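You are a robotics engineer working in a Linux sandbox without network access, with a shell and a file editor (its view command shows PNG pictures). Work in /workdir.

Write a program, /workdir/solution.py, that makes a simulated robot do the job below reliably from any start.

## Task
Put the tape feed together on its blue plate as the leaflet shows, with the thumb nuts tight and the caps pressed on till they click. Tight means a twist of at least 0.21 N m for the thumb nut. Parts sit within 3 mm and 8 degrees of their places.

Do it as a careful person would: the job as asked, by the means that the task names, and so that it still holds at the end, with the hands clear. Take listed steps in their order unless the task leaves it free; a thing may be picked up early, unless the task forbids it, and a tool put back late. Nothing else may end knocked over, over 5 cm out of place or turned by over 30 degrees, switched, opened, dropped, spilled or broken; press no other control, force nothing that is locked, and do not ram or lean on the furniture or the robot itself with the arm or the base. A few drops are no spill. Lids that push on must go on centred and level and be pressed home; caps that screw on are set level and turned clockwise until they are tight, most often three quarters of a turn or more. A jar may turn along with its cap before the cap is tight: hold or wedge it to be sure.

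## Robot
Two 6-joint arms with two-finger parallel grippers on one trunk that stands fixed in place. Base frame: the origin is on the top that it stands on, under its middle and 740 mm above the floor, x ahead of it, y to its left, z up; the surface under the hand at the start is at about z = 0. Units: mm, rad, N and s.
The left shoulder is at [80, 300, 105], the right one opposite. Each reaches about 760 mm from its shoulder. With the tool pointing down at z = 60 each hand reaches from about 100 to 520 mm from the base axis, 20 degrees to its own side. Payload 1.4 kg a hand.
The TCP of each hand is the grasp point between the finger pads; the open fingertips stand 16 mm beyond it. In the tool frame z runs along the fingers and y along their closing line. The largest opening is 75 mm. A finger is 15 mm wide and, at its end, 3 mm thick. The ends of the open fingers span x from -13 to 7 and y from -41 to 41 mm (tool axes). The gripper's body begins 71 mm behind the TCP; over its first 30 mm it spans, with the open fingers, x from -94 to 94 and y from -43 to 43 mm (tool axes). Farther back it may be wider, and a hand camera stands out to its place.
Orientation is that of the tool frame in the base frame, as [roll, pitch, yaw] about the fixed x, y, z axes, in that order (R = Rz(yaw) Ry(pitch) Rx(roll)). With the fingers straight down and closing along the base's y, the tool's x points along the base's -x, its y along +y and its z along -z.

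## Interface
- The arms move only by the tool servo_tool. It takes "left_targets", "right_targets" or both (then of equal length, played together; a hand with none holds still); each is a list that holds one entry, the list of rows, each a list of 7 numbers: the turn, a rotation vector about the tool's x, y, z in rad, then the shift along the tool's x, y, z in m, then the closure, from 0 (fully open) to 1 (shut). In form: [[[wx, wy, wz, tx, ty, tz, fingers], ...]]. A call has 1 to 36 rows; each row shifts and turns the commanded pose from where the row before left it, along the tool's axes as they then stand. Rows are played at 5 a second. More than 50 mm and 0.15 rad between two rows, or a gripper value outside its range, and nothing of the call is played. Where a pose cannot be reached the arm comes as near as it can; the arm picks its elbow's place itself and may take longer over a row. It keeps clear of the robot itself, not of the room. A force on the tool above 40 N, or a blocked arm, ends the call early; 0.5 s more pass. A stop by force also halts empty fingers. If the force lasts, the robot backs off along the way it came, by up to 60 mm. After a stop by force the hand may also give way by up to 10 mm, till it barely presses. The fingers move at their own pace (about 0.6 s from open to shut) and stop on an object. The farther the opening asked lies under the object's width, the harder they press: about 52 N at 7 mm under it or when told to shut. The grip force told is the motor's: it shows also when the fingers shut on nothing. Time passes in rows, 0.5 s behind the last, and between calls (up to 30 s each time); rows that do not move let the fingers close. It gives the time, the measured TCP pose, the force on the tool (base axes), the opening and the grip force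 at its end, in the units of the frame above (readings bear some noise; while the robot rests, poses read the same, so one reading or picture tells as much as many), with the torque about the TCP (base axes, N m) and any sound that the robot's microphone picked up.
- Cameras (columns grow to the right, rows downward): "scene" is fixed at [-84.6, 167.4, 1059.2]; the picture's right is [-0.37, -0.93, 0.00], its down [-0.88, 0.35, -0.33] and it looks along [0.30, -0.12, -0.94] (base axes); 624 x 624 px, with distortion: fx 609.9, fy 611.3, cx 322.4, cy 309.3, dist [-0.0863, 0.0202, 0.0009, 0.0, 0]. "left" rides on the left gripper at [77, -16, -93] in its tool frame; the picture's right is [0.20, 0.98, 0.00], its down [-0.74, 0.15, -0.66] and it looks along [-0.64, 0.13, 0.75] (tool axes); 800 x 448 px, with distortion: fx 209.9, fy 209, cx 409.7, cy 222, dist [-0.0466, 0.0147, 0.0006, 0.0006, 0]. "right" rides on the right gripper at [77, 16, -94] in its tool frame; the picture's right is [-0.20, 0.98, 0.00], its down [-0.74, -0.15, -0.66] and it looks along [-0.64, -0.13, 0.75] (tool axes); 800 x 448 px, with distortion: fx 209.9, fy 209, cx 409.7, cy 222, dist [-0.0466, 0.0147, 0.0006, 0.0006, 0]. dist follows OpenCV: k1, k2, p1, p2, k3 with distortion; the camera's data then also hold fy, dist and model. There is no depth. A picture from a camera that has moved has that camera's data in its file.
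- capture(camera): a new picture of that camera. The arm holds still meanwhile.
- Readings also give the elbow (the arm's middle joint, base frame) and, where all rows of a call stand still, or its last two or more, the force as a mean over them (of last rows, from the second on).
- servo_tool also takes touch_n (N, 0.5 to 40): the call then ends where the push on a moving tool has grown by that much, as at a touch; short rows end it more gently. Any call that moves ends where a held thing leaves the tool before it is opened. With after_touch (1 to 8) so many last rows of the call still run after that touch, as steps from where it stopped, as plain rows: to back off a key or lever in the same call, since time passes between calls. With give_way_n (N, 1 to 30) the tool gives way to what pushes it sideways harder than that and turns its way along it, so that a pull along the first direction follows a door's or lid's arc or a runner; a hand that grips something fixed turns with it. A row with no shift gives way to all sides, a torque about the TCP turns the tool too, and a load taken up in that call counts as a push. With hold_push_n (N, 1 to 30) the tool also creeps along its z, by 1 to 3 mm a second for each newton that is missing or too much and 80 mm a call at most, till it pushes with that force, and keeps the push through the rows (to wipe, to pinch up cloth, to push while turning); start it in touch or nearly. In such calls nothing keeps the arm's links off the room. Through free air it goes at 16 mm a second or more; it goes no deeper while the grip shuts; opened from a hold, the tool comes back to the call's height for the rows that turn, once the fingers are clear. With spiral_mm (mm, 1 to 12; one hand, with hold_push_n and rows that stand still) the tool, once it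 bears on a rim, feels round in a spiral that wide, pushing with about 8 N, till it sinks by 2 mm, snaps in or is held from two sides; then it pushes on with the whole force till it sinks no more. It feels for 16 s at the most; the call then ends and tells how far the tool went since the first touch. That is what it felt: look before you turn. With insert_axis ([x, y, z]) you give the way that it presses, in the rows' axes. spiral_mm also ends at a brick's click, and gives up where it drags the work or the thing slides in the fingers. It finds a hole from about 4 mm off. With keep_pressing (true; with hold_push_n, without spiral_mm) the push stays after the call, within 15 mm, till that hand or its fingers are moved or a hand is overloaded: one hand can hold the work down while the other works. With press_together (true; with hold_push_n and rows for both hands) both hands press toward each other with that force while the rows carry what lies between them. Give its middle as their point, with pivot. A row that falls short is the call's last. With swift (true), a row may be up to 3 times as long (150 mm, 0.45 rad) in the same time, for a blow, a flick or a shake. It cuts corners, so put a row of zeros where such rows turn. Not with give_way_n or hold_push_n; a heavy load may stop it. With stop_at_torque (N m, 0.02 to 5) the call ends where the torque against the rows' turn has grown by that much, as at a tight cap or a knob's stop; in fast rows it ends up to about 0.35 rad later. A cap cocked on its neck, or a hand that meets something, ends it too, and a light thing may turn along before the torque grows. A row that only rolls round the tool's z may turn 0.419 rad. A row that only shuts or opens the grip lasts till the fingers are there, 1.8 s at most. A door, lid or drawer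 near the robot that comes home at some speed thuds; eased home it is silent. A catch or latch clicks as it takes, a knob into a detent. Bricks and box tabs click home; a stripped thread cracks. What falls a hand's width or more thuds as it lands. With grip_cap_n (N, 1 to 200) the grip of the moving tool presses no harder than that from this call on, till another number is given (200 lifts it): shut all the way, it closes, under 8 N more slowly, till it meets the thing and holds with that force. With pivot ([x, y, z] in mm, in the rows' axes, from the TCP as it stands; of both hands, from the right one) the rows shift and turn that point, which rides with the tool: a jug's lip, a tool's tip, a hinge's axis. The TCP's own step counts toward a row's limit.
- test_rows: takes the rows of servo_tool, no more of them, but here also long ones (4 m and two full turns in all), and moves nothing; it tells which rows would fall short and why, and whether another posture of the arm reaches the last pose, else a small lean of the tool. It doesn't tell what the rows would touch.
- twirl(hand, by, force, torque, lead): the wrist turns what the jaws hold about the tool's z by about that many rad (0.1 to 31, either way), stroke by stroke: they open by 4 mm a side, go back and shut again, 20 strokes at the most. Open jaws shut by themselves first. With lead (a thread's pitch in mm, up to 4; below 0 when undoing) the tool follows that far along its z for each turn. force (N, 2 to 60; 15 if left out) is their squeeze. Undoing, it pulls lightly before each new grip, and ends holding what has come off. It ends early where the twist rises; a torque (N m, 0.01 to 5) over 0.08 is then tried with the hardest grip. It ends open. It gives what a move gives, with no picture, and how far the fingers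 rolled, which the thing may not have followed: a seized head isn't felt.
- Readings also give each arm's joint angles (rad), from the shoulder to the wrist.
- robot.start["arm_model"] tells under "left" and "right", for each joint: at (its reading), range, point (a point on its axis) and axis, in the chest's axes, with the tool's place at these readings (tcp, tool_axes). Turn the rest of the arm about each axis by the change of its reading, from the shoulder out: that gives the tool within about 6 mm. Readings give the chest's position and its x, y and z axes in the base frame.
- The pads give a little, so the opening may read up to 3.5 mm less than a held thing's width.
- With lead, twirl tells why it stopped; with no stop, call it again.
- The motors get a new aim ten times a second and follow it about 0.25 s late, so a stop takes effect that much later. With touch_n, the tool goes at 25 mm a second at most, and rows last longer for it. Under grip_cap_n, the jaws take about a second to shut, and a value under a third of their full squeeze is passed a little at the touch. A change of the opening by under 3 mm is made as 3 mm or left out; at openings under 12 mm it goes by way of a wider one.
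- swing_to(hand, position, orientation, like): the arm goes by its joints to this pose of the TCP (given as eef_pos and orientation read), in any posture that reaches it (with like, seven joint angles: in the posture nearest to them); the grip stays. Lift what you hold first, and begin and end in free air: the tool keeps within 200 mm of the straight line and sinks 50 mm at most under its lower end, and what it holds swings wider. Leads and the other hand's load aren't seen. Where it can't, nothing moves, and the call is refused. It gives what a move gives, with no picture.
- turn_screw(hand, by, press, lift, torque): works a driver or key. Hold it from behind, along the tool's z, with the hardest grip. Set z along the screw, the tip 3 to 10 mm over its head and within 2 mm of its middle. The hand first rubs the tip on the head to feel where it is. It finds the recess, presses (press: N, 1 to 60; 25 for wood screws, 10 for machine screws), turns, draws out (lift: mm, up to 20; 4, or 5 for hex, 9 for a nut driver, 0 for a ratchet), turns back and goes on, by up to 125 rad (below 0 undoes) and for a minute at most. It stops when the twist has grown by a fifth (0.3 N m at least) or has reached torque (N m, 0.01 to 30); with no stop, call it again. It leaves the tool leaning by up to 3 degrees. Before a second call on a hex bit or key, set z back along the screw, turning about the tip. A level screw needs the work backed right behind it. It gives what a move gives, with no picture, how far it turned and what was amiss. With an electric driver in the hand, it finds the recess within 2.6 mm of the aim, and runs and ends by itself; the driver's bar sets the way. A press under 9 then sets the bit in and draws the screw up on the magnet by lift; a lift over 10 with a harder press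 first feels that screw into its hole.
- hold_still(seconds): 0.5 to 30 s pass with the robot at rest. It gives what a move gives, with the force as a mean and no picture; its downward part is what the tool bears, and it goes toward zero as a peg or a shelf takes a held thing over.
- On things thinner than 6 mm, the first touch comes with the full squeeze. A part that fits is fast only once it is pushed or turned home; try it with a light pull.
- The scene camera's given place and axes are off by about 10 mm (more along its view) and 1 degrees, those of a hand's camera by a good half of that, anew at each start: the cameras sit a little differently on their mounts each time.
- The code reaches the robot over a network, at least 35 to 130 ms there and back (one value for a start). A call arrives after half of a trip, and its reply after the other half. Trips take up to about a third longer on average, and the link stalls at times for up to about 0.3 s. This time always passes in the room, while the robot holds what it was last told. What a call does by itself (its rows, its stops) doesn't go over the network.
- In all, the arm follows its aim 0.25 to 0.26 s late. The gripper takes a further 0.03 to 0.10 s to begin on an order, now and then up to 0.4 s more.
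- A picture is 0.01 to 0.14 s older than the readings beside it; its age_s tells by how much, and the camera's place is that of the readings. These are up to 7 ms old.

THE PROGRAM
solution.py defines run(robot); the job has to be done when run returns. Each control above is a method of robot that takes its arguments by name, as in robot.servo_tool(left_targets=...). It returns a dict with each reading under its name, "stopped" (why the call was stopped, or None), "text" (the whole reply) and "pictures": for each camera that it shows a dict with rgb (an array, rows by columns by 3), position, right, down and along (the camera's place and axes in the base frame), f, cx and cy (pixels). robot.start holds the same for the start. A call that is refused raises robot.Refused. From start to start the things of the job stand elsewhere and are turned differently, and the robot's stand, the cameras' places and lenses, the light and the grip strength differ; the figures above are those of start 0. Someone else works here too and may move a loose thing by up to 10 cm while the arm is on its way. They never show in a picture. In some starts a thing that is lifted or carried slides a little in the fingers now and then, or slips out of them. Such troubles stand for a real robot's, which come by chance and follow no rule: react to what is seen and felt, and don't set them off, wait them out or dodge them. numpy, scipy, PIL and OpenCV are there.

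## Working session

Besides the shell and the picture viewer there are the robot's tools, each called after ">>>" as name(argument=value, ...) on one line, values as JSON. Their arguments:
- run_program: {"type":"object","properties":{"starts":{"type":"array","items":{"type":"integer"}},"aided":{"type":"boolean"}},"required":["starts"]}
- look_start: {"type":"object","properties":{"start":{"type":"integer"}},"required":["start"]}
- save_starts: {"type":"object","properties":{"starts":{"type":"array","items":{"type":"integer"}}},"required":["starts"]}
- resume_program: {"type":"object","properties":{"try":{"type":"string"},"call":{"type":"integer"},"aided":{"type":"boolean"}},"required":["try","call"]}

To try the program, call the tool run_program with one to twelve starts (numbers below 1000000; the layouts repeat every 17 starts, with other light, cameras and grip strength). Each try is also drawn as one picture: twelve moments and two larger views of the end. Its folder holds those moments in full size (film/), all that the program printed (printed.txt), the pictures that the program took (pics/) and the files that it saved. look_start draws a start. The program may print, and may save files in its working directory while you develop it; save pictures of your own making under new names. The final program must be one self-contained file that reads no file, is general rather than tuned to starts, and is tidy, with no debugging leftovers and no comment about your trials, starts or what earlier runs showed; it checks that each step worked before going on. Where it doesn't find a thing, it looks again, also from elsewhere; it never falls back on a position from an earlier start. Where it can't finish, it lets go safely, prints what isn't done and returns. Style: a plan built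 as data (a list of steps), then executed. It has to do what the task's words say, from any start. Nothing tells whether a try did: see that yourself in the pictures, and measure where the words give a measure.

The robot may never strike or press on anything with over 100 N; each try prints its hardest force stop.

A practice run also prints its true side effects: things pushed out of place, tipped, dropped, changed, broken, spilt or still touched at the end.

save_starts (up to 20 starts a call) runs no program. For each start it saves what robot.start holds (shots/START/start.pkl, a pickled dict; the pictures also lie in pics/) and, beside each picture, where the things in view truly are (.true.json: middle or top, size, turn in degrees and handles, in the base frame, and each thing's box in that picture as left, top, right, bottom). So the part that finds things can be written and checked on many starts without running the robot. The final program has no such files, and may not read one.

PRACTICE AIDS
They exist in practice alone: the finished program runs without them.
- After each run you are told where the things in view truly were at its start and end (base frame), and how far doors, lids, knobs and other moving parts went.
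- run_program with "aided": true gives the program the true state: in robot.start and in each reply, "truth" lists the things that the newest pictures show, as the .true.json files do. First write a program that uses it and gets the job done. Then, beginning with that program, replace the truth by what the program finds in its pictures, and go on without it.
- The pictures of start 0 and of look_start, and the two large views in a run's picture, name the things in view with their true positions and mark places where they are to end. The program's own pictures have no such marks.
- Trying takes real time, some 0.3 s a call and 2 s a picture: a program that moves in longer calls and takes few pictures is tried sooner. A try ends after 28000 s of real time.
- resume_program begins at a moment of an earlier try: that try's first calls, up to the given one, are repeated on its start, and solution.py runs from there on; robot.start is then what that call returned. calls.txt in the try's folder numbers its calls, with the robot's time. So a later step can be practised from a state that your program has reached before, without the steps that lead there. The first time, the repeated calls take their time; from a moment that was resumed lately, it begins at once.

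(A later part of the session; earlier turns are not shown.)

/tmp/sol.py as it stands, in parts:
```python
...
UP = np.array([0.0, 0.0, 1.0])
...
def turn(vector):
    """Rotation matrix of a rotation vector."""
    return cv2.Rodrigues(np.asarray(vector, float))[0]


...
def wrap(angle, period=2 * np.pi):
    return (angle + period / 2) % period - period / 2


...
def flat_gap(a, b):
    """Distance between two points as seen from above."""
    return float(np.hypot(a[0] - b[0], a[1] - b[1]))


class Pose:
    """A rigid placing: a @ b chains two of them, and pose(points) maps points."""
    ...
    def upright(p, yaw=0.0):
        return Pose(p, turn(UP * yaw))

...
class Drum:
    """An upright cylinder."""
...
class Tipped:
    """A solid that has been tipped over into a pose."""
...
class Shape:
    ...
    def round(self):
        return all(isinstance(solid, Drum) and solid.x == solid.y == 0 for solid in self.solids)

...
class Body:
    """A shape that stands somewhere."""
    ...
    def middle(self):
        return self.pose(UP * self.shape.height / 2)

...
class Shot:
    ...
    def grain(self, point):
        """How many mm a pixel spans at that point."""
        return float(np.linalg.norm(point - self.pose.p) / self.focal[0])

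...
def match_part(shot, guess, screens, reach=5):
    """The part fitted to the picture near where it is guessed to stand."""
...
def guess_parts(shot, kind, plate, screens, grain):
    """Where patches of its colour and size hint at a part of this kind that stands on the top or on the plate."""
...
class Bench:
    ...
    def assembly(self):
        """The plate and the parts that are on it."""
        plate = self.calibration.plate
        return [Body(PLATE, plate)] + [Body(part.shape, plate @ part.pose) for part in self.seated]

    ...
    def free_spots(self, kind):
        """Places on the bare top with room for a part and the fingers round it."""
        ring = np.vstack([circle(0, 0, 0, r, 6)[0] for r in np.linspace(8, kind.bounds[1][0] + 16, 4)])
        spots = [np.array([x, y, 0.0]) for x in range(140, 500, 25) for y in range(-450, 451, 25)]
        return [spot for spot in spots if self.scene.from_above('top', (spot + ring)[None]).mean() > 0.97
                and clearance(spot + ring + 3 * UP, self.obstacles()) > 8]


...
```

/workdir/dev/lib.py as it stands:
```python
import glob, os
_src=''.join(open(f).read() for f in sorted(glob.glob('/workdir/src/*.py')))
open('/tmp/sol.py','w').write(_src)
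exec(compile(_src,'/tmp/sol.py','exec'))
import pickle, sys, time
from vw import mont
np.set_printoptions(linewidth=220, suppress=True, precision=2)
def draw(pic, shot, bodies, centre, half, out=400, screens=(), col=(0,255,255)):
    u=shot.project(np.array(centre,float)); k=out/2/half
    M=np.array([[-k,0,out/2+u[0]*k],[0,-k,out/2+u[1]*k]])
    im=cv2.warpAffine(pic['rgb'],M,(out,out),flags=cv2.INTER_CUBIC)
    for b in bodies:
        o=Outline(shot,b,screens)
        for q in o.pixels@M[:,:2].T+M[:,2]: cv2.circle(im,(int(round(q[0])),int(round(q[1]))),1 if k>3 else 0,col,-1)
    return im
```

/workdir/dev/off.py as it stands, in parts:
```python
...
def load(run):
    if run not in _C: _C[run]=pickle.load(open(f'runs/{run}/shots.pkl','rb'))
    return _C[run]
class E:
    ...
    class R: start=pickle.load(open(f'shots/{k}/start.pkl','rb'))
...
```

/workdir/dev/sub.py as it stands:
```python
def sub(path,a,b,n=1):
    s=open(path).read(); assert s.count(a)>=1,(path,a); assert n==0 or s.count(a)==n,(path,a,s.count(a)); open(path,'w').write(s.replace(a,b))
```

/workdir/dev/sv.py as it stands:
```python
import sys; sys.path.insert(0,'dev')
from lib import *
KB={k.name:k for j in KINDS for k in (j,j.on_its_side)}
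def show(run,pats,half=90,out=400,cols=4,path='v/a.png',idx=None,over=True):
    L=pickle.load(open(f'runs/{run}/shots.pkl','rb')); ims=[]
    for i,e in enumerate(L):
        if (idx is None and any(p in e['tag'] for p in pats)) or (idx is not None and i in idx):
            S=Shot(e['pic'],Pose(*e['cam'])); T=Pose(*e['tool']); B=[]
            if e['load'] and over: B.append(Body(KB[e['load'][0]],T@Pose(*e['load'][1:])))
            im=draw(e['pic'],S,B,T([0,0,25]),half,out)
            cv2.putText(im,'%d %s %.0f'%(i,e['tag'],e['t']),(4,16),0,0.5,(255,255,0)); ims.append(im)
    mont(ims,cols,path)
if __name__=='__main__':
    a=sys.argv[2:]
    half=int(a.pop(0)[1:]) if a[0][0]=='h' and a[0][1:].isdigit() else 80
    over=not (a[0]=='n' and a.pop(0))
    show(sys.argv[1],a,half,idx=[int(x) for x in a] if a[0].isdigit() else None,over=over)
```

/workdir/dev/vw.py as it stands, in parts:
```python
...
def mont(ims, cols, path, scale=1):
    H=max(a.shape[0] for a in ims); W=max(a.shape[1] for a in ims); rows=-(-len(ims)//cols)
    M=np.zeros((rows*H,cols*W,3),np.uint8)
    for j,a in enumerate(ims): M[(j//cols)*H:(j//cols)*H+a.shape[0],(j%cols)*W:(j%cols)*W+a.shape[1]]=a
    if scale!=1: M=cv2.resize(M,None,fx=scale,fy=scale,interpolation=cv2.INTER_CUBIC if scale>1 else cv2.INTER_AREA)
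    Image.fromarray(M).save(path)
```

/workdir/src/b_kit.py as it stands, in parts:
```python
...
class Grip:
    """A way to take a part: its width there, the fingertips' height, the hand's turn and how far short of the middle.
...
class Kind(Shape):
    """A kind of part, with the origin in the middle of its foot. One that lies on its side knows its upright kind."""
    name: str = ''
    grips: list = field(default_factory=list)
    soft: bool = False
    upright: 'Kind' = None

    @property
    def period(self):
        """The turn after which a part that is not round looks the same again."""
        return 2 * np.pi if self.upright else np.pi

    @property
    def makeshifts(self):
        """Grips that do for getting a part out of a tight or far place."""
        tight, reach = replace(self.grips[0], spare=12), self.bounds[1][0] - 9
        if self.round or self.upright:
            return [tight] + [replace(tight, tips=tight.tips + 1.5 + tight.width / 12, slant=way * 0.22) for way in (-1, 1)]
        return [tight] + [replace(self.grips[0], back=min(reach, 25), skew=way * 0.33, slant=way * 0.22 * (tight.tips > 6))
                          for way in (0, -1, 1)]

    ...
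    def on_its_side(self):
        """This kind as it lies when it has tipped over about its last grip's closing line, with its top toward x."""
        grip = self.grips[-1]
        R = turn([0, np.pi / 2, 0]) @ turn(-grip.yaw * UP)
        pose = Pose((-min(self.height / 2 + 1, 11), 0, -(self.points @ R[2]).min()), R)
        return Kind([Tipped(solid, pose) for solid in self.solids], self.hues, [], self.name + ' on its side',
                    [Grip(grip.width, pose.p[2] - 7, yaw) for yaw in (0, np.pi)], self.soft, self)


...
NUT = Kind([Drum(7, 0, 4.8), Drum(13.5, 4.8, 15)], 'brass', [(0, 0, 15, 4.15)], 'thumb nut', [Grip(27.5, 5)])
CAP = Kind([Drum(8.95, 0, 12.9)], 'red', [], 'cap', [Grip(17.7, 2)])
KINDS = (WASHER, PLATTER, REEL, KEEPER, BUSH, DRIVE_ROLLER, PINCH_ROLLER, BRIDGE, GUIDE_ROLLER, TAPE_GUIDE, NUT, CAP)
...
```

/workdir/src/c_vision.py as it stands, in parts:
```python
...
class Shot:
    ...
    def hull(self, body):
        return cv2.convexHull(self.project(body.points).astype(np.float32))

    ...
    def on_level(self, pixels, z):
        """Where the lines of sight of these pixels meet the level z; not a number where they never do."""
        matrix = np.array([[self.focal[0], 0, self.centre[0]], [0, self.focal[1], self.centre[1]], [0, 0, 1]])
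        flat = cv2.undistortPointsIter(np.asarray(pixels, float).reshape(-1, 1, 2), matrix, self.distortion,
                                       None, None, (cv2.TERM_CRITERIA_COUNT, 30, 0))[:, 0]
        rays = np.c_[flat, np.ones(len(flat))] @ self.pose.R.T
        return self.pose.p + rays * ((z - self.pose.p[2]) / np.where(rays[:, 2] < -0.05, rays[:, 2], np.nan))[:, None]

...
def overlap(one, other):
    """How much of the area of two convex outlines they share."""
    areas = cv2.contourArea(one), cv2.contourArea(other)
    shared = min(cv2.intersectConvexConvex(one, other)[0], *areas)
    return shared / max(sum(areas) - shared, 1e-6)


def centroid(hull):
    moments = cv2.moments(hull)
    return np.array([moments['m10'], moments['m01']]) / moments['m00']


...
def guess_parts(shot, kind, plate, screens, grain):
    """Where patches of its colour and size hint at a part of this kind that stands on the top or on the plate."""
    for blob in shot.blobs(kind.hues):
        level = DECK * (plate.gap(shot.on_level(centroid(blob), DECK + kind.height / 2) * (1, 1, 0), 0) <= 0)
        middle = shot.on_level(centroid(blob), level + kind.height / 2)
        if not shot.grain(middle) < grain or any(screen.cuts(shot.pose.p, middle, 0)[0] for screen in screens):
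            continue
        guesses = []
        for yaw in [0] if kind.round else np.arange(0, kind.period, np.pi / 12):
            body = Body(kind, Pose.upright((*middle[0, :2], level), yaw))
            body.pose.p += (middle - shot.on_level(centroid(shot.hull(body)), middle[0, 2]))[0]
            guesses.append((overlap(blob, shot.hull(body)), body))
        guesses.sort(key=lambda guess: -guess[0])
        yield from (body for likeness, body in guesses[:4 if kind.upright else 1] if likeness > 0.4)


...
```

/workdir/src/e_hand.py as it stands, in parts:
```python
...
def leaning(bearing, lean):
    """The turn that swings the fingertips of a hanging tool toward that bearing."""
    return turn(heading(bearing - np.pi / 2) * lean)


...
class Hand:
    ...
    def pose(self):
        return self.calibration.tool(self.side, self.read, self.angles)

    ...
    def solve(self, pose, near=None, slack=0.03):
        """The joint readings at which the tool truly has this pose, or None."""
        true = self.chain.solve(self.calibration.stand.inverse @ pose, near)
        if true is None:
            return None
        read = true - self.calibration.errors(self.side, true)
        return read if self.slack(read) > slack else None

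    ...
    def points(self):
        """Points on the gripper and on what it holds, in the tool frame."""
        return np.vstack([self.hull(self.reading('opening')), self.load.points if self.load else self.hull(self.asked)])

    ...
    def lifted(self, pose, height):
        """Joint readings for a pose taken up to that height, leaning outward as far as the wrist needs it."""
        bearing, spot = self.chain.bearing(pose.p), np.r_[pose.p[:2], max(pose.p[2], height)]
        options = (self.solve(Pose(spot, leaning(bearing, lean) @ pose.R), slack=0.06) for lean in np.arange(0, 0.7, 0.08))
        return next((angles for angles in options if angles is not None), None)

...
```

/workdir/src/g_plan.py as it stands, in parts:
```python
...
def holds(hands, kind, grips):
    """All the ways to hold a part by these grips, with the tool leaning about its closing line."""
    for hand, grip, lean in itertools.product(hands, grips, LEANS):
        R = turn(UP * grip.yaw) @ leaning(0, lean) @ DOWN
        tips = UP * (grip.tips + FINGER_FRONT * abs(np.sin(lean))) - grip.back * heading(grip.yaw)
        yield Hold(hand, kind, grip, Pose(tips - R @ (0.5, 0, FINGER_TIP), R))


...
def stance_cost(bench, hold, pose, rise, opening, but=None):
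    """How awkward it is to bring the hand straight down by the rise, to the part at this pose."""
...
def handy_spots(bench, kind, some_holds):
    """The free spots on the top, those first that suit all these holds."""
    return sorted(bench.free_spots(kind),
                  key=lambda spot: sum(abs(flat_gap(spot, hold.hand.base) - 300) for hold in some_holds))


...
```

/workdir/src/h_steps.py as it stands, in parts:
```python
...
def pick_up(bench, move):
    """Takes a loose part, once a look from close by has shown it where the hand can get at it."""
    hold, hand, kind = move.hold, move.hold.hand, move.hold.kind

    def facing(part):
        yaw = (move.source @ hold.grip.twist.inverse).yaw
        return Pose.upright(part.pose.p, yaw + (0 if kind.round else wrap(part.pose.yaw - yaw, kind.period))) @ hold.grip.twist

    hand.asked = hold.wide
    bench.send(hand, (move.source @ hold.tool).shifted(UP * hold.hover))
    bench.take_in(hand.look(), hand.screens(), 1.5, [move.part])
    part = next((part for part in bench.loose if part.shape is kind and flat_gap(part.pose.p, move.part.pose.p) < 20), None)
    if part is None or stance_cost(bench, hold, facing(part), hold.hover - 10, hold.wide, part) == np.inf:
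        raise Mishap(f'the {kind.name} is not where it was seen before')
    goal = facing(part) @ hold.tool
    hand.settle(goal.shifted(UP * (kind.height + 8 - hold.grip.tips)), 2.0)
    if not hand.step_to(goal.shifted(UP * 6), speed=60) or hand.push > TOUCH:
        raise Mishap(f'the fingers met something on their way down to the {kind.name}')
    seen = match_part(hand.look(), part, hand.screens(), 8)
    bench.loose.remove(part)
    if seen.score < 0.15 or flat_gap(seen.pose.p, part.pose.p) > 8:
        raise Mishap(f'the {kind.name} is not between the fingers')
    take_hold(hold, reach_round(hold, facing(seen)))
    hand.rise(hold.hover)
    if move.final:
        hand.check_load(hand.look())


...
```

View /workdir/v/a.png

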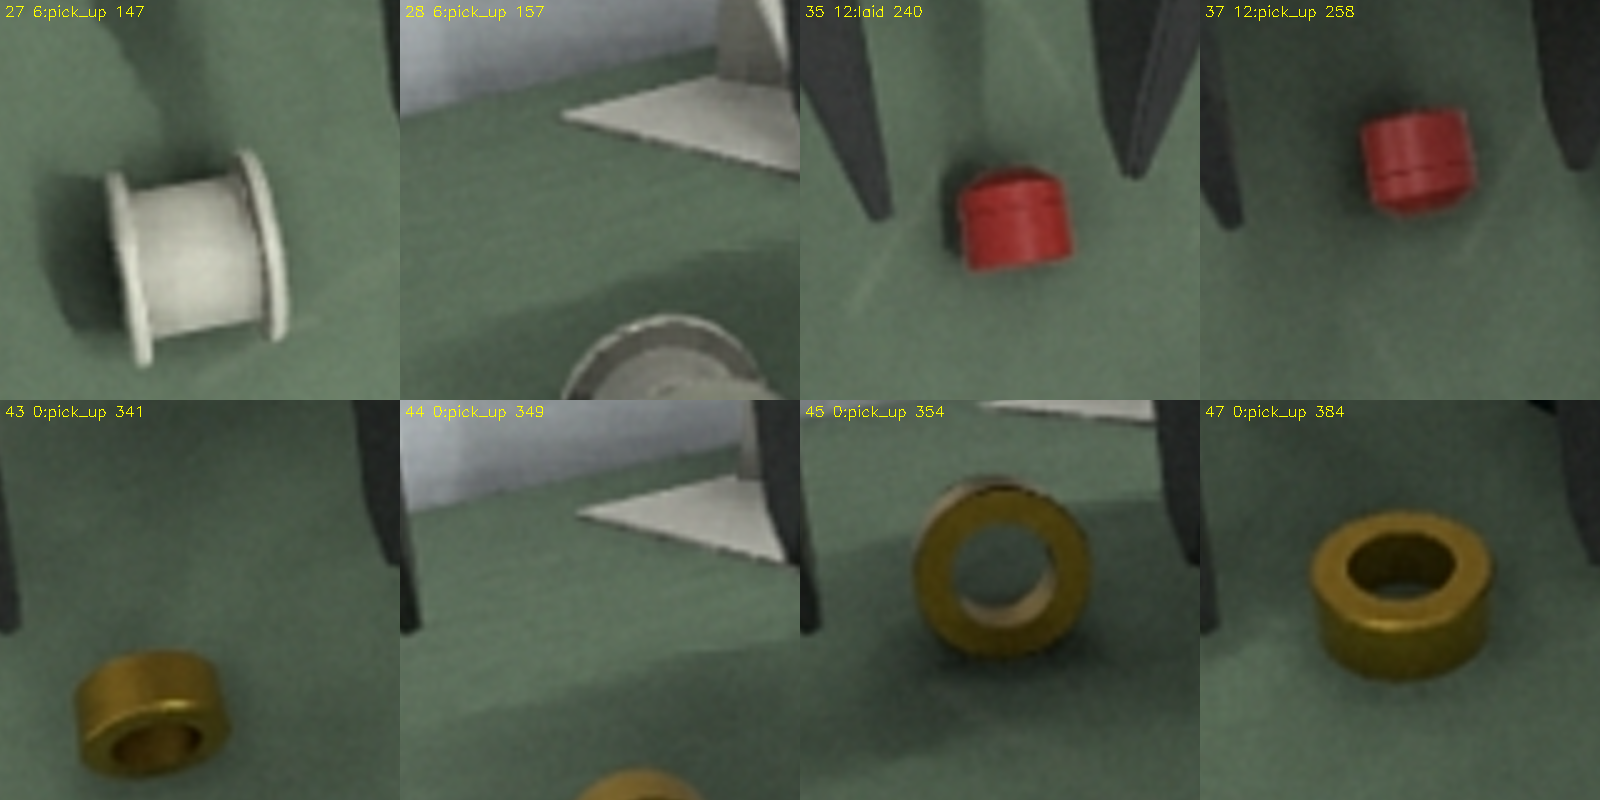

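```bash
cd /workdir && grep -n 'shot' runs/025_start3/log.txt | sed -n '23,70p' | awk '{printf "%s:%s:%s ",$2,$4,$5}'; echo; awk '$1>=317 && $1<=346' runs/025_start3/log.txt | cut -c1-200 | head -20; grep -l 'slipped' runs/*/log.txt; grep -h 'slipped\|left the tool' runs/*/log.txt | cut -c1-200
```

```text
94:22:11:pick_up 103:23:6:pick_up 106:24:6:pick_up 125:25:6:laid 136:27:6:pick_up 139:28:6:pick_up 168:29:6:pick_up 172:30:6:pick_up 178:31:6:pick_up 195:32:12:pick_up 199:33:12:pick_up 220:34:12:laid 233:36:12:pick_up 241:37:12:pick_up 245:38:12:pick_up 275:39:12:pick_up 289:40:12:pick_up 310:41:12:pick_up 313:42:12:pick_up 354:43:14:pick_up 358:44:14:pick_up 377:45:14:laid 389:47:14:pick_up 393:48:14:pick_up 399:49:14:pick_up 422:50:0:pick_up 426:51:0:pick_up 442:52:0:laid 457:54:0:pick_up 461:55:0:pick_up 490:56:0:pick_up 496:57:0:pick_up 500:58:0:pick_up 517:59:4:pick_up 520:60:4:pick_up 536:61:4:laid 550:63:4:pick_up 558:64:4:pick_up 562:65:4:pick_up 591:66:4:pick_up 596:67:4:pick_up 600:68:4:pick_up 607:69:4:pick_up 
   317    take_hold off [ 0.7 -2.5 -0.6] op 16.8 44.0
   318    pick_up -> None
   329    lower -> 12.67
   331    set_down !! Mishap('something lies where the cap on its side was to be set down')
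   331       . 1 p [-25.8 386.7  78.1] yaw 1.63 lag [ 0.6  0.5 -4.4] F [0.1, 1.1, -1.2] T [0.03, -0.02, 0.01] op 16.8 44.0
   338       . 25 p [-19.6 291.7  73.2] yaw 0.02 lag [-4.  -0.6  2.2] F [0.2, 0.8, 1.0] T [-0.03, 0.08, 0.0] op 16.8 43.9
   339       . 4 p [-18.2 290.6  29.1] yaw 0.01 lag [-4.7 -1.9 -0.7] F [-0.8, 0.8, 0.7] T [-0.02, 0.04, -0.02] op 16.8 43.8
   340       . 1 p [-13.8 292.5  30.2] yaw 0.02 lag [-2.9 -1.6 -1.6] F [-1.9, -0.5, -0.1] T [-0.06, 0.05, -0.02] op 16.8 44.2
   341       . 1 p [-13.5 293.   30.2] yaw 0.02 lag [-0.7 -0.7  0.3] F [2.1, -0.1, 1.4] T [-0.06, 0.07, 0.0] op 16.8 43.2
   342       . 1 p [-16.6 293.1  27.7] yaw 0.02 lag [-1.6  0.1 -0.3] F [1.0, -0.2, 0.4] T [-0.01, 0.08, 0.01] op 16.8 43.6
   342       . 1 p [-16.1 292.7  25.7] yaw 0.02 lag [-2.   0.6 -0.3] F [-0.8, -0.3, 0.5] T [0.0, 0.08, 0.02] op 16.8 44.2
   343       . 1 p [-15.7 292.9  24.1] yaw 0.02 lag [-2.1  1.3  0.2] F [-0.1, -0.1, 0.5] T [0.02, 0.05, 0.02] op 16.8 43.4
   344       . 1 p [-15.6 292.2  22.6] yaw 0.02 lag [-2.   1.2  0.6] F [0.0, 0.3, 2.4] T [-0.02, 0.02, 0.05] op 16.8 44.2
   345       . 1 p [-15.  291.9  21.8] yaw 0.02 lag [-1.3  0.9  1.8] F [0.3, 0.6, 1.6] T [0.04, 0.05, 0.0] op 16.8 43.8
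   346       . 1 p [-14.9 293.2  20.6] yaw 0.02 lag [-0.5  1.9  2.5] F [-10.0, 0.1, 11.4] T [0.06, 0.0, 0.04] op 16.8 43.4
   346       . 1 p [-14.7 291.8  19.2] yaw 0.02 lag [0.4 1.4 4.7] F [-9.5, -0.6, 19.1] T [0.04, -0.06, 0.04] op 16.8 44.4
   346    lower -> 0.30
runs/021_start5/log.txt
runs/023_start8/log.txt
    >> stopped in row 11 (right hand): the held thing left the tool; the commanded pose is now the measured one ['stopped in row 11 (right hand): the held thing left the tool; the commanded pose is no
   481     >> stopped in row 3 (right hand): the held thing left the tool; the commanded pose is now the measured one ['stopped in row 3 (right hand): the held thing left the tool; the commanded pose 
   481    pick_up !! Mishap('the tape guide slipped out of the fingers')
   267     >> stopped in row 3 (right hand): the held thing left the tool; the commanded pose is now the measured one ['stopped in row 3 (right hand): the held thing left the tool; the commanded pose 
   267    pick_up !! Mishap('the pinch roller slipped out of the fingers')
   816     >> stopped in row 5 (right hand): the held thing left the tool; the commanded pose is now the measured one ['stopped in row 5 (right hand): the held thing left the tool; the commanded pose 
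   816    thread_on !! Mishap('the thumb nut slipped out of the fingers')
```

```bash
cd /workdir && python dev/sv.py 025_start3 h45 n 39 40 42 44 45 47 48 49 64 65 66 68; grep -h 'left the tool' runs/*/calls.txt runs/*/printed.txt 2>/dev/null| cut -c1-150 | head
```

```text
(no output)
```

View /workdir/v/a.png

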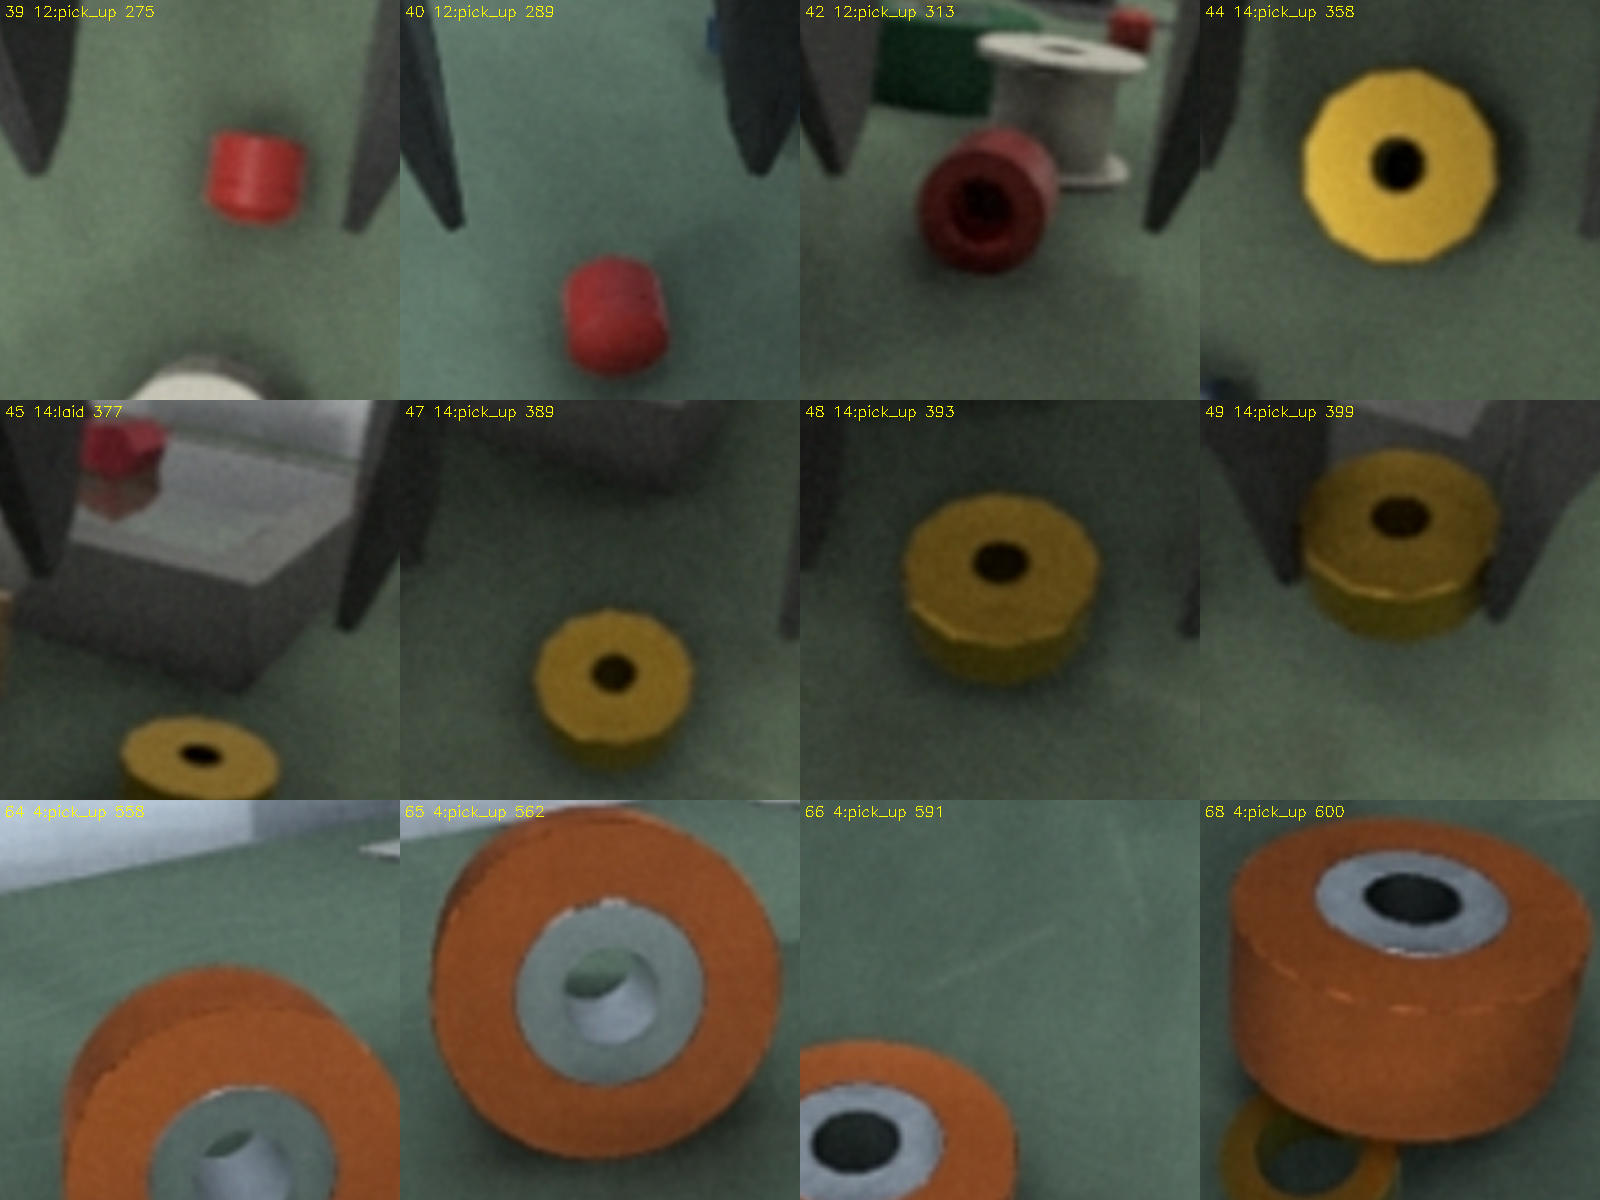

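```bash
cd /workdir && ls shots | tr '\n' ' '; python - <<'E'
import json,glob
from PIL import Image
ims=[Image.open(f'shots/{k}/pics/000_scene.png').convert('RGB').resize((400,400)) for k in (0,3,5,7,8,10,12,14,1,2,4,6)]
M=Image.new('RGB',(1600,1200))
for i,im in enumerate(ims): M.paste(im,(i%4*400,i//4*400))
M.save('v/a.png')
d=json.load(open(glob.glob('shots/3/pics/*scene*.true.json')[0])); print(type(d)); print(str(d)[:1500])
E
```

```text
0 1 10 11 12 13 14 15 16 2 3 4 5 6 7 8 9 <class 'dict'>
{'time_s': 0.0, 'things': [{'name': 'brake washer', 'centre': [465.0, 323.0, 4.0], 'size': [40.0, 40.0, 8.0], 'yaw': 92.0, 'tilt': 0, 'foot_top_z': [0.0, 8.0], 'box': [115, 207, 139, 228]}, {'name': 'reel platter', 'centre': [340.0, 235.0, 12.0], 'size': [78.0, 78.0, 23.0], 'yaw': -90.0, 'tilt': 0, 'foot_top_z': [0.0, 23.0], 'box': [164, 253, 208, 297]}, {'name': 'small tape reel', 'centre': [486.0, 73.0, 10.0], 'size': [58.0, 58.0, 19.0], 'yaw': -11.0, 'tilt': 0, 'foot_top_z': [0.0, 19.0], 'box': [245, 162, 279, 197]}, {'name': 'keeper disc', 'centre': [203.0, 241.0, 8.0], 'size': [70.0, 70.0, 16.0], 'yaw': 171.0, 'tilt': 0, 'foot_top_z': [0.0, 16.0], 'box': [173, 332, 214, 373]}, {'name': 'roller bush', 'centre': [276.0, -360.0, 5.0], 'size': [24.0, 24.0, 10.0], 'yaw': 36.0, 'tilt': 0, 'foot_top_z': [0.0, 10.0], 'box': [516, 241, 530, 255]}, {'name': 'roller bush', 'centre': [364.0, -182.0, 5.0], 'size': [24.0, 24.0, 10.0], 'yaw': 89.0, 'tilt': 0, 'foot_top_z': [0.0, 10.0], 'box': [408, 212, 422, 227]}, {'name': 'drive roller', 'centre': [198.0, -25.0, 11.0], 'size': [51.0, 51.0, 22.0], 'yaw': -7.0, 'tilt': 0, 'foot_top_z': [0.0, 22.0], 'box': [333, 309, 363, 340]}, {'name': 'pinch roller', 'centre': [455.0, -312.0, 11.0], 'size': [51.0, 51.0, 22.0], 'yaw': 171.0, 'tilt': 0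, 'foot_top_z': [0.0, 22.0], 'box': [458, 143, 490, 175]}, {'name': 'roller bridge', 'centre': [448.0, -147.0, 5.0], 'size': [26.0, 88.0, 10.0], 'yaw': 91.0, 'tilt': 0, 'foot_top_z': [0.0, 10.0], 'box': [
```

View /workdir/v/a.png

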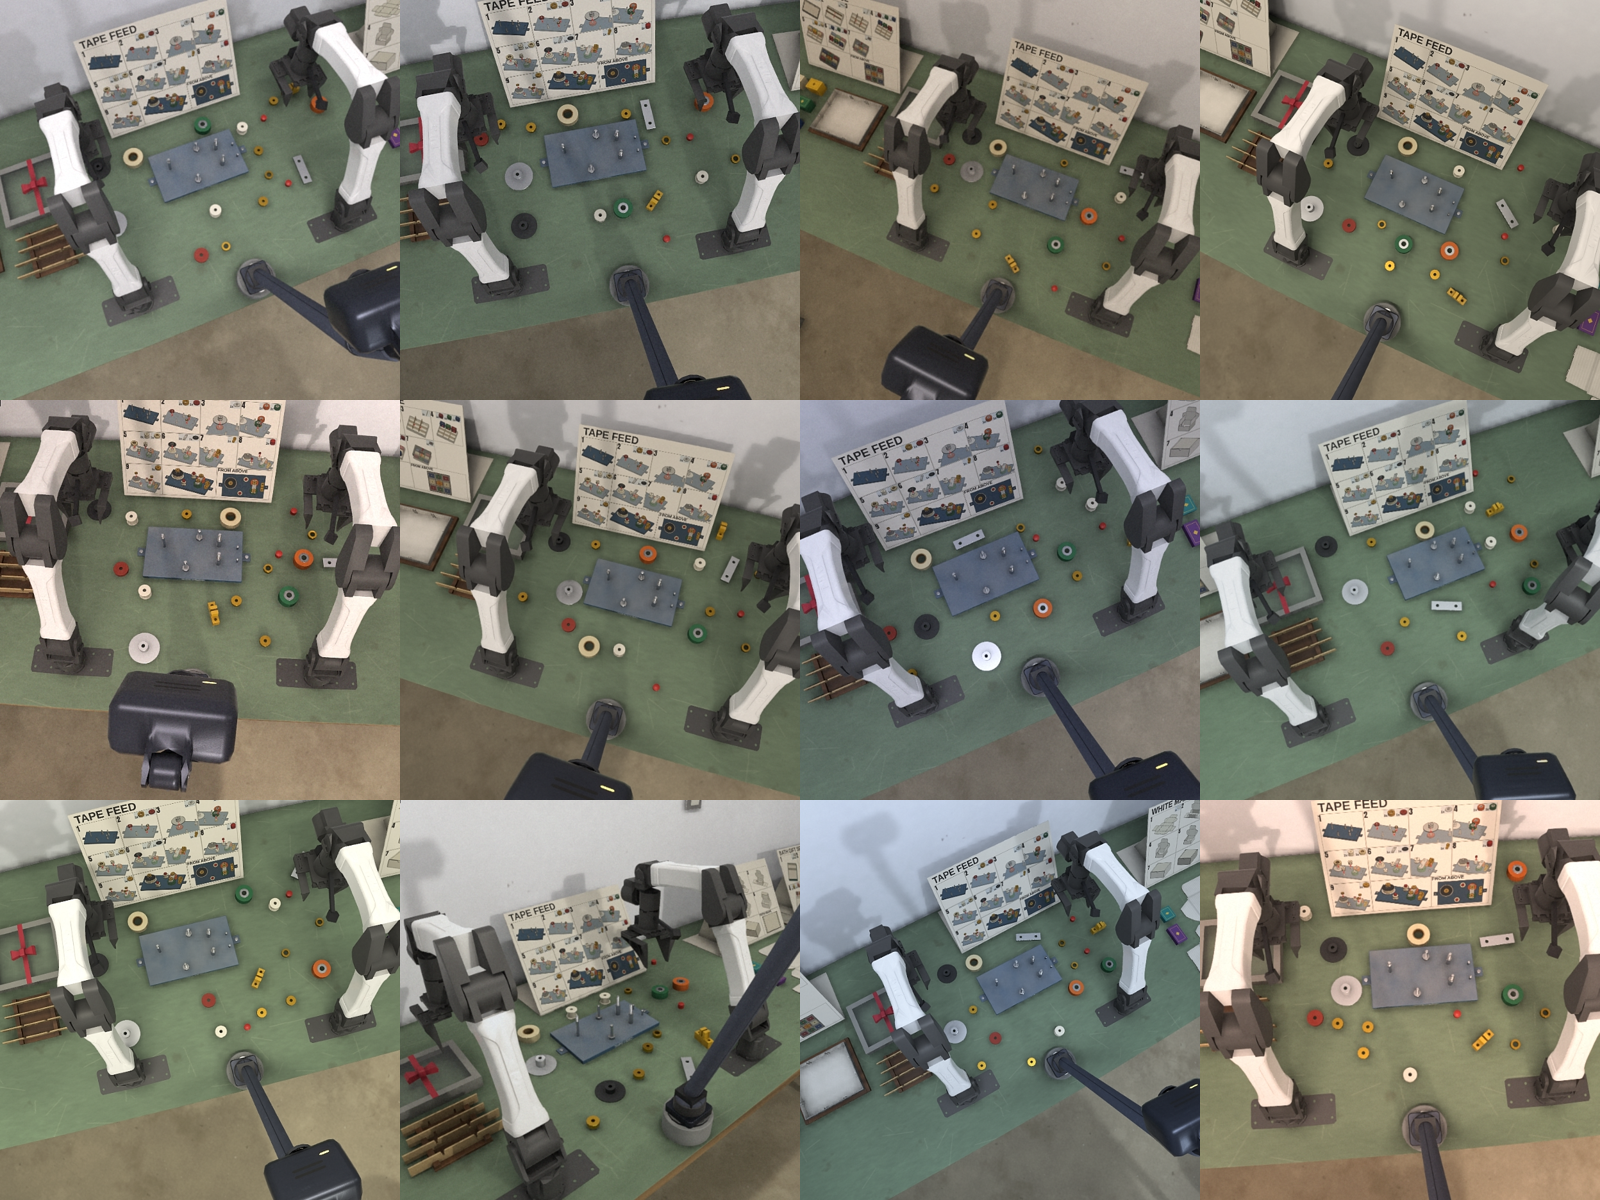

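```bash
cd /workdir && cat dev/lib.py dev/sub.py && cat > /tmp/p.py <<'E'
import sys; sys.path.insert(0,'dev')
from sub import sub
sub('src/b_kit.py','''    """A kind of part, with the origin in the middle of its foot. One that lies on its side knows its upright kind."""
''','''    """A kind of part, with the origin in the middle of its foot. One that lies on its side knows its upright kind.

    The dome holds solids that show only from the side.
    """
''')
sub('src/b_kit.py','''    upright: 'Kind' = None

    @property
    def period(self):
        """The turn after which a part that is not round looks the same again."""
        return 2 * np.pi if self.upright else np.pi
''','''    upright: 'Kind' = None
    dome: tuple = ()

    @cached_property
    def period(self):
        """The turn after which a part that is not round looks the same again."""
        return np.pi if abs(self.points[:, 0].mean()) < 0.2 else 2 * np.pi
''')
sub('src/b_kit.py','''pose = Pose((-min(self.height / 2 + 1, 11), 0, -(self.points @ R[2]).min()), R)
        return Kind([Tipped(solid, pose) for solid in self.solids], self.hues''','''pose = Pose((-min(self.height / 2, 12), 0, -(self.points @ R[2]).min()), R)
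        return Kind([Tipped(solid, pose) for solid in (*self.solids, *self.dome)], self.hues''')
sub('src/b_kit.py',"'cap', [Grip(17.7, 2)])","'cap', [Grip(17.7, 2)], dome=(Drum(5, 12.9, 15.4),))")
sub('src/e_hand.py','''        """Joint readings for a pose taken up to that height, leaning outward as far as the wrist needs it."""
        bearing, spot = self.chain.bearing(pose.p), np.r_[pose.p[:2], max(pose.p[2], height)]
        options = (self.solve(Pose(spot, leaning(bearing, lean) @ pose.R), slack=0.06) for lean in np.arange(0, 0.7, 0.08))
''','''        """Joint readings for a pose taken up to that height, leaning outward and rolled as far as the wrist needs it."""
        bearing, spot = self.chain.bearing(pose.p), np.r_[pose.p[:2], max(pose.p[2], height)]
        options = (self.solve(Pose(spot, leaning(bearing, lean) @ turn(UP * roll) @ pose.R), slack=0.06)
                   for roll in (0, 0.2, -0.2) for lean in np.arange(0, 0.7, 0.08))
''')
sub('src/h_steps.py','''    if part is None or stance_cost(bench, hold, facing(part), hold.hover - 10, hold.wide, part) == np.inf:
''','''    if (part is None or abs(wrap(facing(part).yaw - move.source.yaw)) > 1
            or stance_cost(bench, hold, facing(part), hold.hover - 10, hold.wide, part) == np.inf):
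''')
sub('src/g_plan.py','''    """The free spots on the top, those first that suit all these holds."""
    return sorted(bench.free_spots(kind),
                  key=lambda spot: sum(abs(flat_gap(spot, hold.hand.base) - 300) for hold in some_holds))
''','''    """The free spots on the top, those first that suit all these holds and lie between the arms."""
    def awkwardness(spot):
        return sum(abs(flat_gap(spot, hold.hand.base) - 300) for hold in some_holds) + 4 * max(abs(spot[1]) - 230, 0)
    return sorted(bench.free_spots(kind), key=awkwardness)
''')
E
python /tmp/p.py && cat > dev/t32.py <<'E'
from off import *
for k in KINDS: print(k.name, round(k.period,2), round(k.on_its_side.period,2), end='; ')
print()
for run,idx,yaws in (('025_start7',[35,37,43,44,47,53,54],[-1.35]*9),('025_start3',[34,36,37,38,39,40,41,42],[-.08]*4+[1.05]*4)):
    for i,yaw in zip(idx,yaws):
        e=E(run,i); plate=e.assembly[0]
        out=[]
        for k in (CAP,CAP.on_its_side):
            for g in guess_parts(e.shot,k,plate,[e.fingers],2.2):
                p=match_part(e.shot,g,[e.fingers]); 
                if p.score>0.3 and e.shot.grain(p.pose.p)<1.5: out.append('%s %.0f,%.0f y%.1f %.2f'%('L' if k.upright else 'U',*p.pose.p[:2],wrap(p.pose.yaw-yaw),p.score))
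        print(run,i,' | '.join(out))
E
python dev/t32.py
```

```text
import glob, os
_src=''.join(open(f).read() for f in sorted(glob.glob('/workdir/src/*.py')))
open('/tmp/sol.py','w').write(_src)
exec(compile(_src,'/tmp/sol.py','exec'))
import pickle, sys, time
from vw import mont
np.set_printoptions(linewidth=220, suppress=True, precision=2)
def draw(pic, shot, bodies, centre, half, out=400, screens=(), col=(0,255,255)):
    u=shot.project(np.array(centre,float)); k=out/2/half
    M=np.array([[-k,0,out/2+u[0]*k],[0,-k,out/2+u[1]*k]])
    im=cv2.warpAffine(pic['rgb'],M,(out,out),flags=cv2.INTER_CUBIC)
    for b in bodies:
        o=Outline(shot,b,screens)
        for q in o.pixels@M[:,:2].T+M[:,2]: cv2.circle(im,(int(round(q[0])),int(round(q[1]))),1 if k>3 else 0,col,-1)
    return im
def sub(path,a,b,n=1):
    s=open(path).read(); assert s.count(a)>=1,(path,a); assert n==0 or s.count(a)==n,(path,a,s.count(a)); open(path,'w').write(s.replace(a,b))
brake washer 3.14 3.14; platter 3.14 6.28; reel 3.14 3.14; keeper 3.14 6.28; bush 3.14 3.14; drive roller 3.14 3.14; pinch roller 3.14 3.14; bridge 3.14 6.28; guide roller 3.14 3.14; tape guide 3.14 6.28; thumb nut 3.14 6.28; cap 3.14 6.28; 
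025_start7 35 U 369,-306 y1.3 0.72 | U 568,-183 y1.4 0.83 | L 369,-304 y3.1 0.77 | L 371,-306 y1.6 0.34 | L 369,-304 y3.1 0.77 | L 369,-304 y-0.0 0.94 | L 568,-184 y1.9 0.68 | L 568,-184 y-1.2 0.63 | L 568,-183 y1.9 0.68 | L 568,-183 y-1.2 0.60
025_start7 37 U 370,-311 y1.3 0.67 | L 370,-310 y-0.0 0.96 | L 370,-310 y-0.0 0.97 | L 370,-310 y-1.6 0.55 | L 370,-311 y-1.7 0.62
025_start7 43 U 372,-306 y1.3 0.52 | L 371,-307 y1.7 0.65 | L 371,-307 y-1.5 0.62 | L 372,-306 y-0.0 0.93 | L 371,-307 y1.7 0.65
025_start7 44 U 381,-306 y1.4 0.66 | L 370,-306 y0.0 0.96 | L 369,-307 y-0.1 0.90 | L 369,-306 y3.1 0.45 | L 371,-308 y2.9 0.51
025_start7 47 U 378,-304 y1.4 0.30 | L 376,-305 y1.7 0.46 | L 375,-305 y-1.4 0.33
025_start7 53 U 368,-308 y1.4 0.68 | U 567,-188 y1.4 1.00 | L 368,-307 y3.1 0.84 | L 368,-307 y-0.0 0.95 | L 368,-308 y-3.1 0.81 | L 368,-307 y3.1 0.86 | L 567,-188 y1.5 0.73 | L 567,-188 y-1.6 0.61 | L 567,-188 y1.5 0.76 | L 567,-188 y-1.6 0.63
025_start7 54 U 567,-190 y1.3 1.00 | U 371,-312 y1.4 0.59 | L 565,-191 y1.7 0.81 | L 565,-191 y-1.5 0.76 | L 565,-191 y1.7 0.79 | L 565,-191 y-1.5 0.74 | L 371,-311 y3.1 0.69 | L 370,-311 y-0.0 0.93 | L 371,-312 y3.1 0.71 | L 370,-311 y-0.0 0.93
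025_start3 34 U 362,-326 y0.1 0.55 | L 357,-325 y-0.0 0.93 | L 357,-325 y3.1 0.71 | L 357,-325 y3.1 0.71 | L 357,-325 y-0.0 0.94
025_start3 36 U 359,-326 y0.1 0.56 | L 355,-325 y-0.0 0.97 | L 355,-325 y3.1 0.67 | L 355,-325 y3.1 0.68 | L 355,-325 y-0.0 0.97
025_start3 37 U 355,-326 y0.1 0.72 | L 354,-326 y-3.1 0.80 | L 354,-326 y-3.1 0.80 | L 354,-326 y0.0 0.95 | L 354,-326 y-3.1 0.80
025_start3 38 U 356,-325 y0.1 0.63 | L 353,-325 y3.1 0.80 | L 353,-325 y-0.0 0.97 | L 353,-325 y3.1 0.80 | L 353,-325 y-0.0 0.97
025_start3 39 U 215,73 y-1.0 0.76 | L 214,73 y-1.5 0.47 | L 215,74 y-3.1 0.90 | L 215,74 y-3.1 0.90 | L 215,73 y-1.3 0.41
025_start3 40 U 216,76 y-1.1 0.82 | L 215,74 y0.0 0.82 | L 215,74 y-3.1 0.69 | L 215,74 y0.0 0.82 | L 215,74 y-3.1 0.68
025_start3 41 U 214,70 y-1.1 0.49 | L 214,73 y0.0 0.85 | L 214,73 y-3.1 1.00 | L 214,73 y0.0 0.85 | L 214,73 y-3.1 1.00
025_start3 42 U 213,67 y-1.0 0.47 | L 215,74 y-0.0 0.88 | L 215,74 y3.1 0.94 | L 215,74 y-0.0 0.88 | L 215,74 y3.1 0.95
```

```bash
cd /workdir && cat > /tmp/p.py <<'E'
import sys; sys.path.insert(0,'dev')
from sub import sub
sub('src/c_vision.py','''        guesses = []
        for yaw in [0] if kind.round else np.arange(0, kind.period, np.pi / 12):
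            body = Body(kind, Pose.upright((*middle[0, :2], level), yaw))
            body.pose.p += (middle - shot.on_level(centroid(shot.hull(body)), middle[0, 2]))[0]
            guesses.append((overlap(blob, shot.hull(body)), body))
        guesses.sort(key=lambda guess: -guess[0])
        yield from (body for likeness, body in guesses[:4 if kind.upright else 1] if likeness > 0.4)
''','''        guesses = [Body(kind, Pose.upright((*middle[0, :2], level), yaw))
                   for yaw in ([0] if kind.round else np.arange(0, kind.period, np.pi / 12))]
        for guess in guesses:
            guess.pose.p += (middle - shot.on_level(centroid(shot.hull(guess)), middle[0, 2]))[0]
        likeness = np.array([overlap(blob, shot.hull(guess)) for guess in guesses])
        likeness *= likeness >= np.maximum(np.roll(likeness, 1), np.roll(likeness, -1))
        yield from (guesses[i] for i in np.argsort(-likeness)[:4 if kind.upright else 1] if likeness[i] > 0.4)
''')
sub('src/b_kit.py',"dome=(Drum(5, 12.9, 15.4),))","ends=(Drum(4.8, 0, 0), Drum(5, 12.9, 15.4)))")
sub('src/b_kit.py',"    dome: tuple = ()","    ends: tuple = ()")
sub('src/b_kit.py',"*self.dome)","*self.ends)")
sub('src/b_kit.py',"The dome holds solids that show only from the side.","Its ends are solids that show only when it lies on its side.")
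E
python /tmp/p.py; python dev/t32.py | cut -c1-230
```

```text
brake washer 3.14 3.14; platter 3.14 6.28; reel 3.14 3.14; keeper 3.14 6.28; bush 3.14 3.14; drive roller 3.14 3.14; pinch roller 3.14 3.14; bridge 3.14 6.28; guide roller 3.14 3.14; tape guide 3.14 6.28; thumb nut 3.14 6.28; cap 
025_start7 35 U 369,-306 y1.3 0.72 | U 568,-183 y1.4 0.83 | L 369,-304 y3.1 0.77 | L 371,-306 y1.6 0.34 | L 369,-304 y-0.0 0.93 | L 370,-306 y-1.6 0.50 | L 568,-184 y1.9 0.52 | L 568,-184 y-1.2 0.63
025_start7 37 U 370,-311 y1.3 0.67 | L 562,-192 y0.7 0.57 | L 370,-310 y-0.0 0.96 | L 370,-310 y-1.6 0.55 | L 368,-311 y1.7 0.46 | L 370,-311 y2.9 0.52
025_start7 43 U 372,-306 y1.3 0.52 | L 371,-307 y1.7 0.58 | L 371,-307 y-1.5 0.62 | L 372,-306 y-0.0 0.93 | L 371,-307 y3.0 0.58
025_start7 44 U 381,-306 y1.4 0.66 | L 370,-306 y0.0 0.95 | L 369,-306 y3.1 0.45 | L 379,-306 y-1.6 0.47 | L 378,-306 y1.6 0.48
025_start7 47 U 378,-304 y1.4 0.30 | L 375,-305 y-1.4 0.33
025_start7 53 U 368,-308 y1.4 0.68 | U 567,-188 y1.4 1.00 | L 368,-307 y3.1 0.84 | L 368,-307 y-0.0 0.77 | L 368,-308 y1.8 0.42 | L 370,-308 y-1.1 0.47 | L 567,-188 y1.5 0.57 | L 567,-188 y-1.6 0.61 | L 566,-188 y0.3 0.33 | L 566,
025_start7 54 U 567,-190 y1.3 1.00 | U 371,-312 y1.4 0.59 | L 565,-191 y1.6 0.71 | L 565,-191 y-1.5 0.76 | L 564,-192 y2.9 0.59 | L 564,-191 y0.4 0.67 | L 371,-311 y3.1 0.69 | L 370,-311 y-0.0 0.74 | L 371,-311 y-1.7 0.57 | L 370,
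025_start3 34 U 362,-326 y0.1 0.55 | L 357,-325 y-0.0 0.74 | L 357,-325 y3.1 0.71 | L 359,-326 y1.9 0.53 | L 359,-326 y-1.2 0.63
025_start3 36 U 359,-326 y0.1 0.56 | L 355,-325 y-0.0 0.71 | L 355,-325 y3.1 0.67 | L 357,-326 y1.9 0.43 | L 357,-326 y-1.2 0.49
025_start3 37 U 355,-326 y0.1 0.72 | L 354,-326 y-3.1 0.80 | L 354,-326 y0.0 0.79 | L 353,-326 y1.9 0.51 | L 354,-326 y-1.1 0.42
025_start3 38 U 356,-325 y0.1 0.63 | L 353,-325 y3.1 0.80 | L 354,-325 y-0.0 0.79 | L 353,-325 y1.8 0.50
025_start3 39 U 215,73 y-1.0 0.76 | L 214,73 y-1.5 0.47 | L 215,74 y-3.1 0.90 | L 215,73 y1.6 0.52 | L 215,74 y0.0 0.37
025_start3 40 U 216,76 y-1.1 0.82 | L 215,74 y0.0 0.67 | L 215,74 y-3.1 0.69
025_start3 41 U 214,70 y-1.1 0.49 | L 214,73 y0.0 0.85 | L 214,72 y-3.1 0.83 | L 214,72 y1.3 0.48 | L 214,71 y-1.9 0.55
025_start3 42 U 213,67 y-1.0 0.47 | L 215,74 y-0.0 0.88 | L 214,72 y3.1 0.96 | L 214,71 y-1.9 0.53 | L 215,71 y1.3 0.44
```

```bash
cd /workdir && cat > dev/t33.py <<'E'
from off import *
ims=[]
for run,idx,yaws in (('025_start7',[35,53],[-1.35]*9),('025_start3',[34,38,39,40,41,42],[-.08]*2+[1.05]*4)):
    for i,yaw in zip(idx,yaws):
        e=E(run,i); plate=e.assembly[0]
        ps=[match_part(e.shot,g,[e.fingers]) for g in guess_parts(e.shot,CAP.on_its_side,plate,[e.fingers],2.2)]
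        ps=[p for p in ps if p.pose.p[0]<400 and p.score>.3]; p=max(ps,key=lambda p:p.score); 
        im=draw(e.pic,e.shot,[],p.middle,22,400); 
        a=draw(e.pic,e.shot,[p],p.middle,22,400)
        cv2.putText(im,'%d y%.1f %.2f'%(i,wrap(p.pose.yaw-yaw),p.score),(4,16),0,0.6,(255,255,0)); ims+=[im,a]
mont(ims,4,'v/a.png')
E
python dev/t33.py
```

```text
(no output)
```

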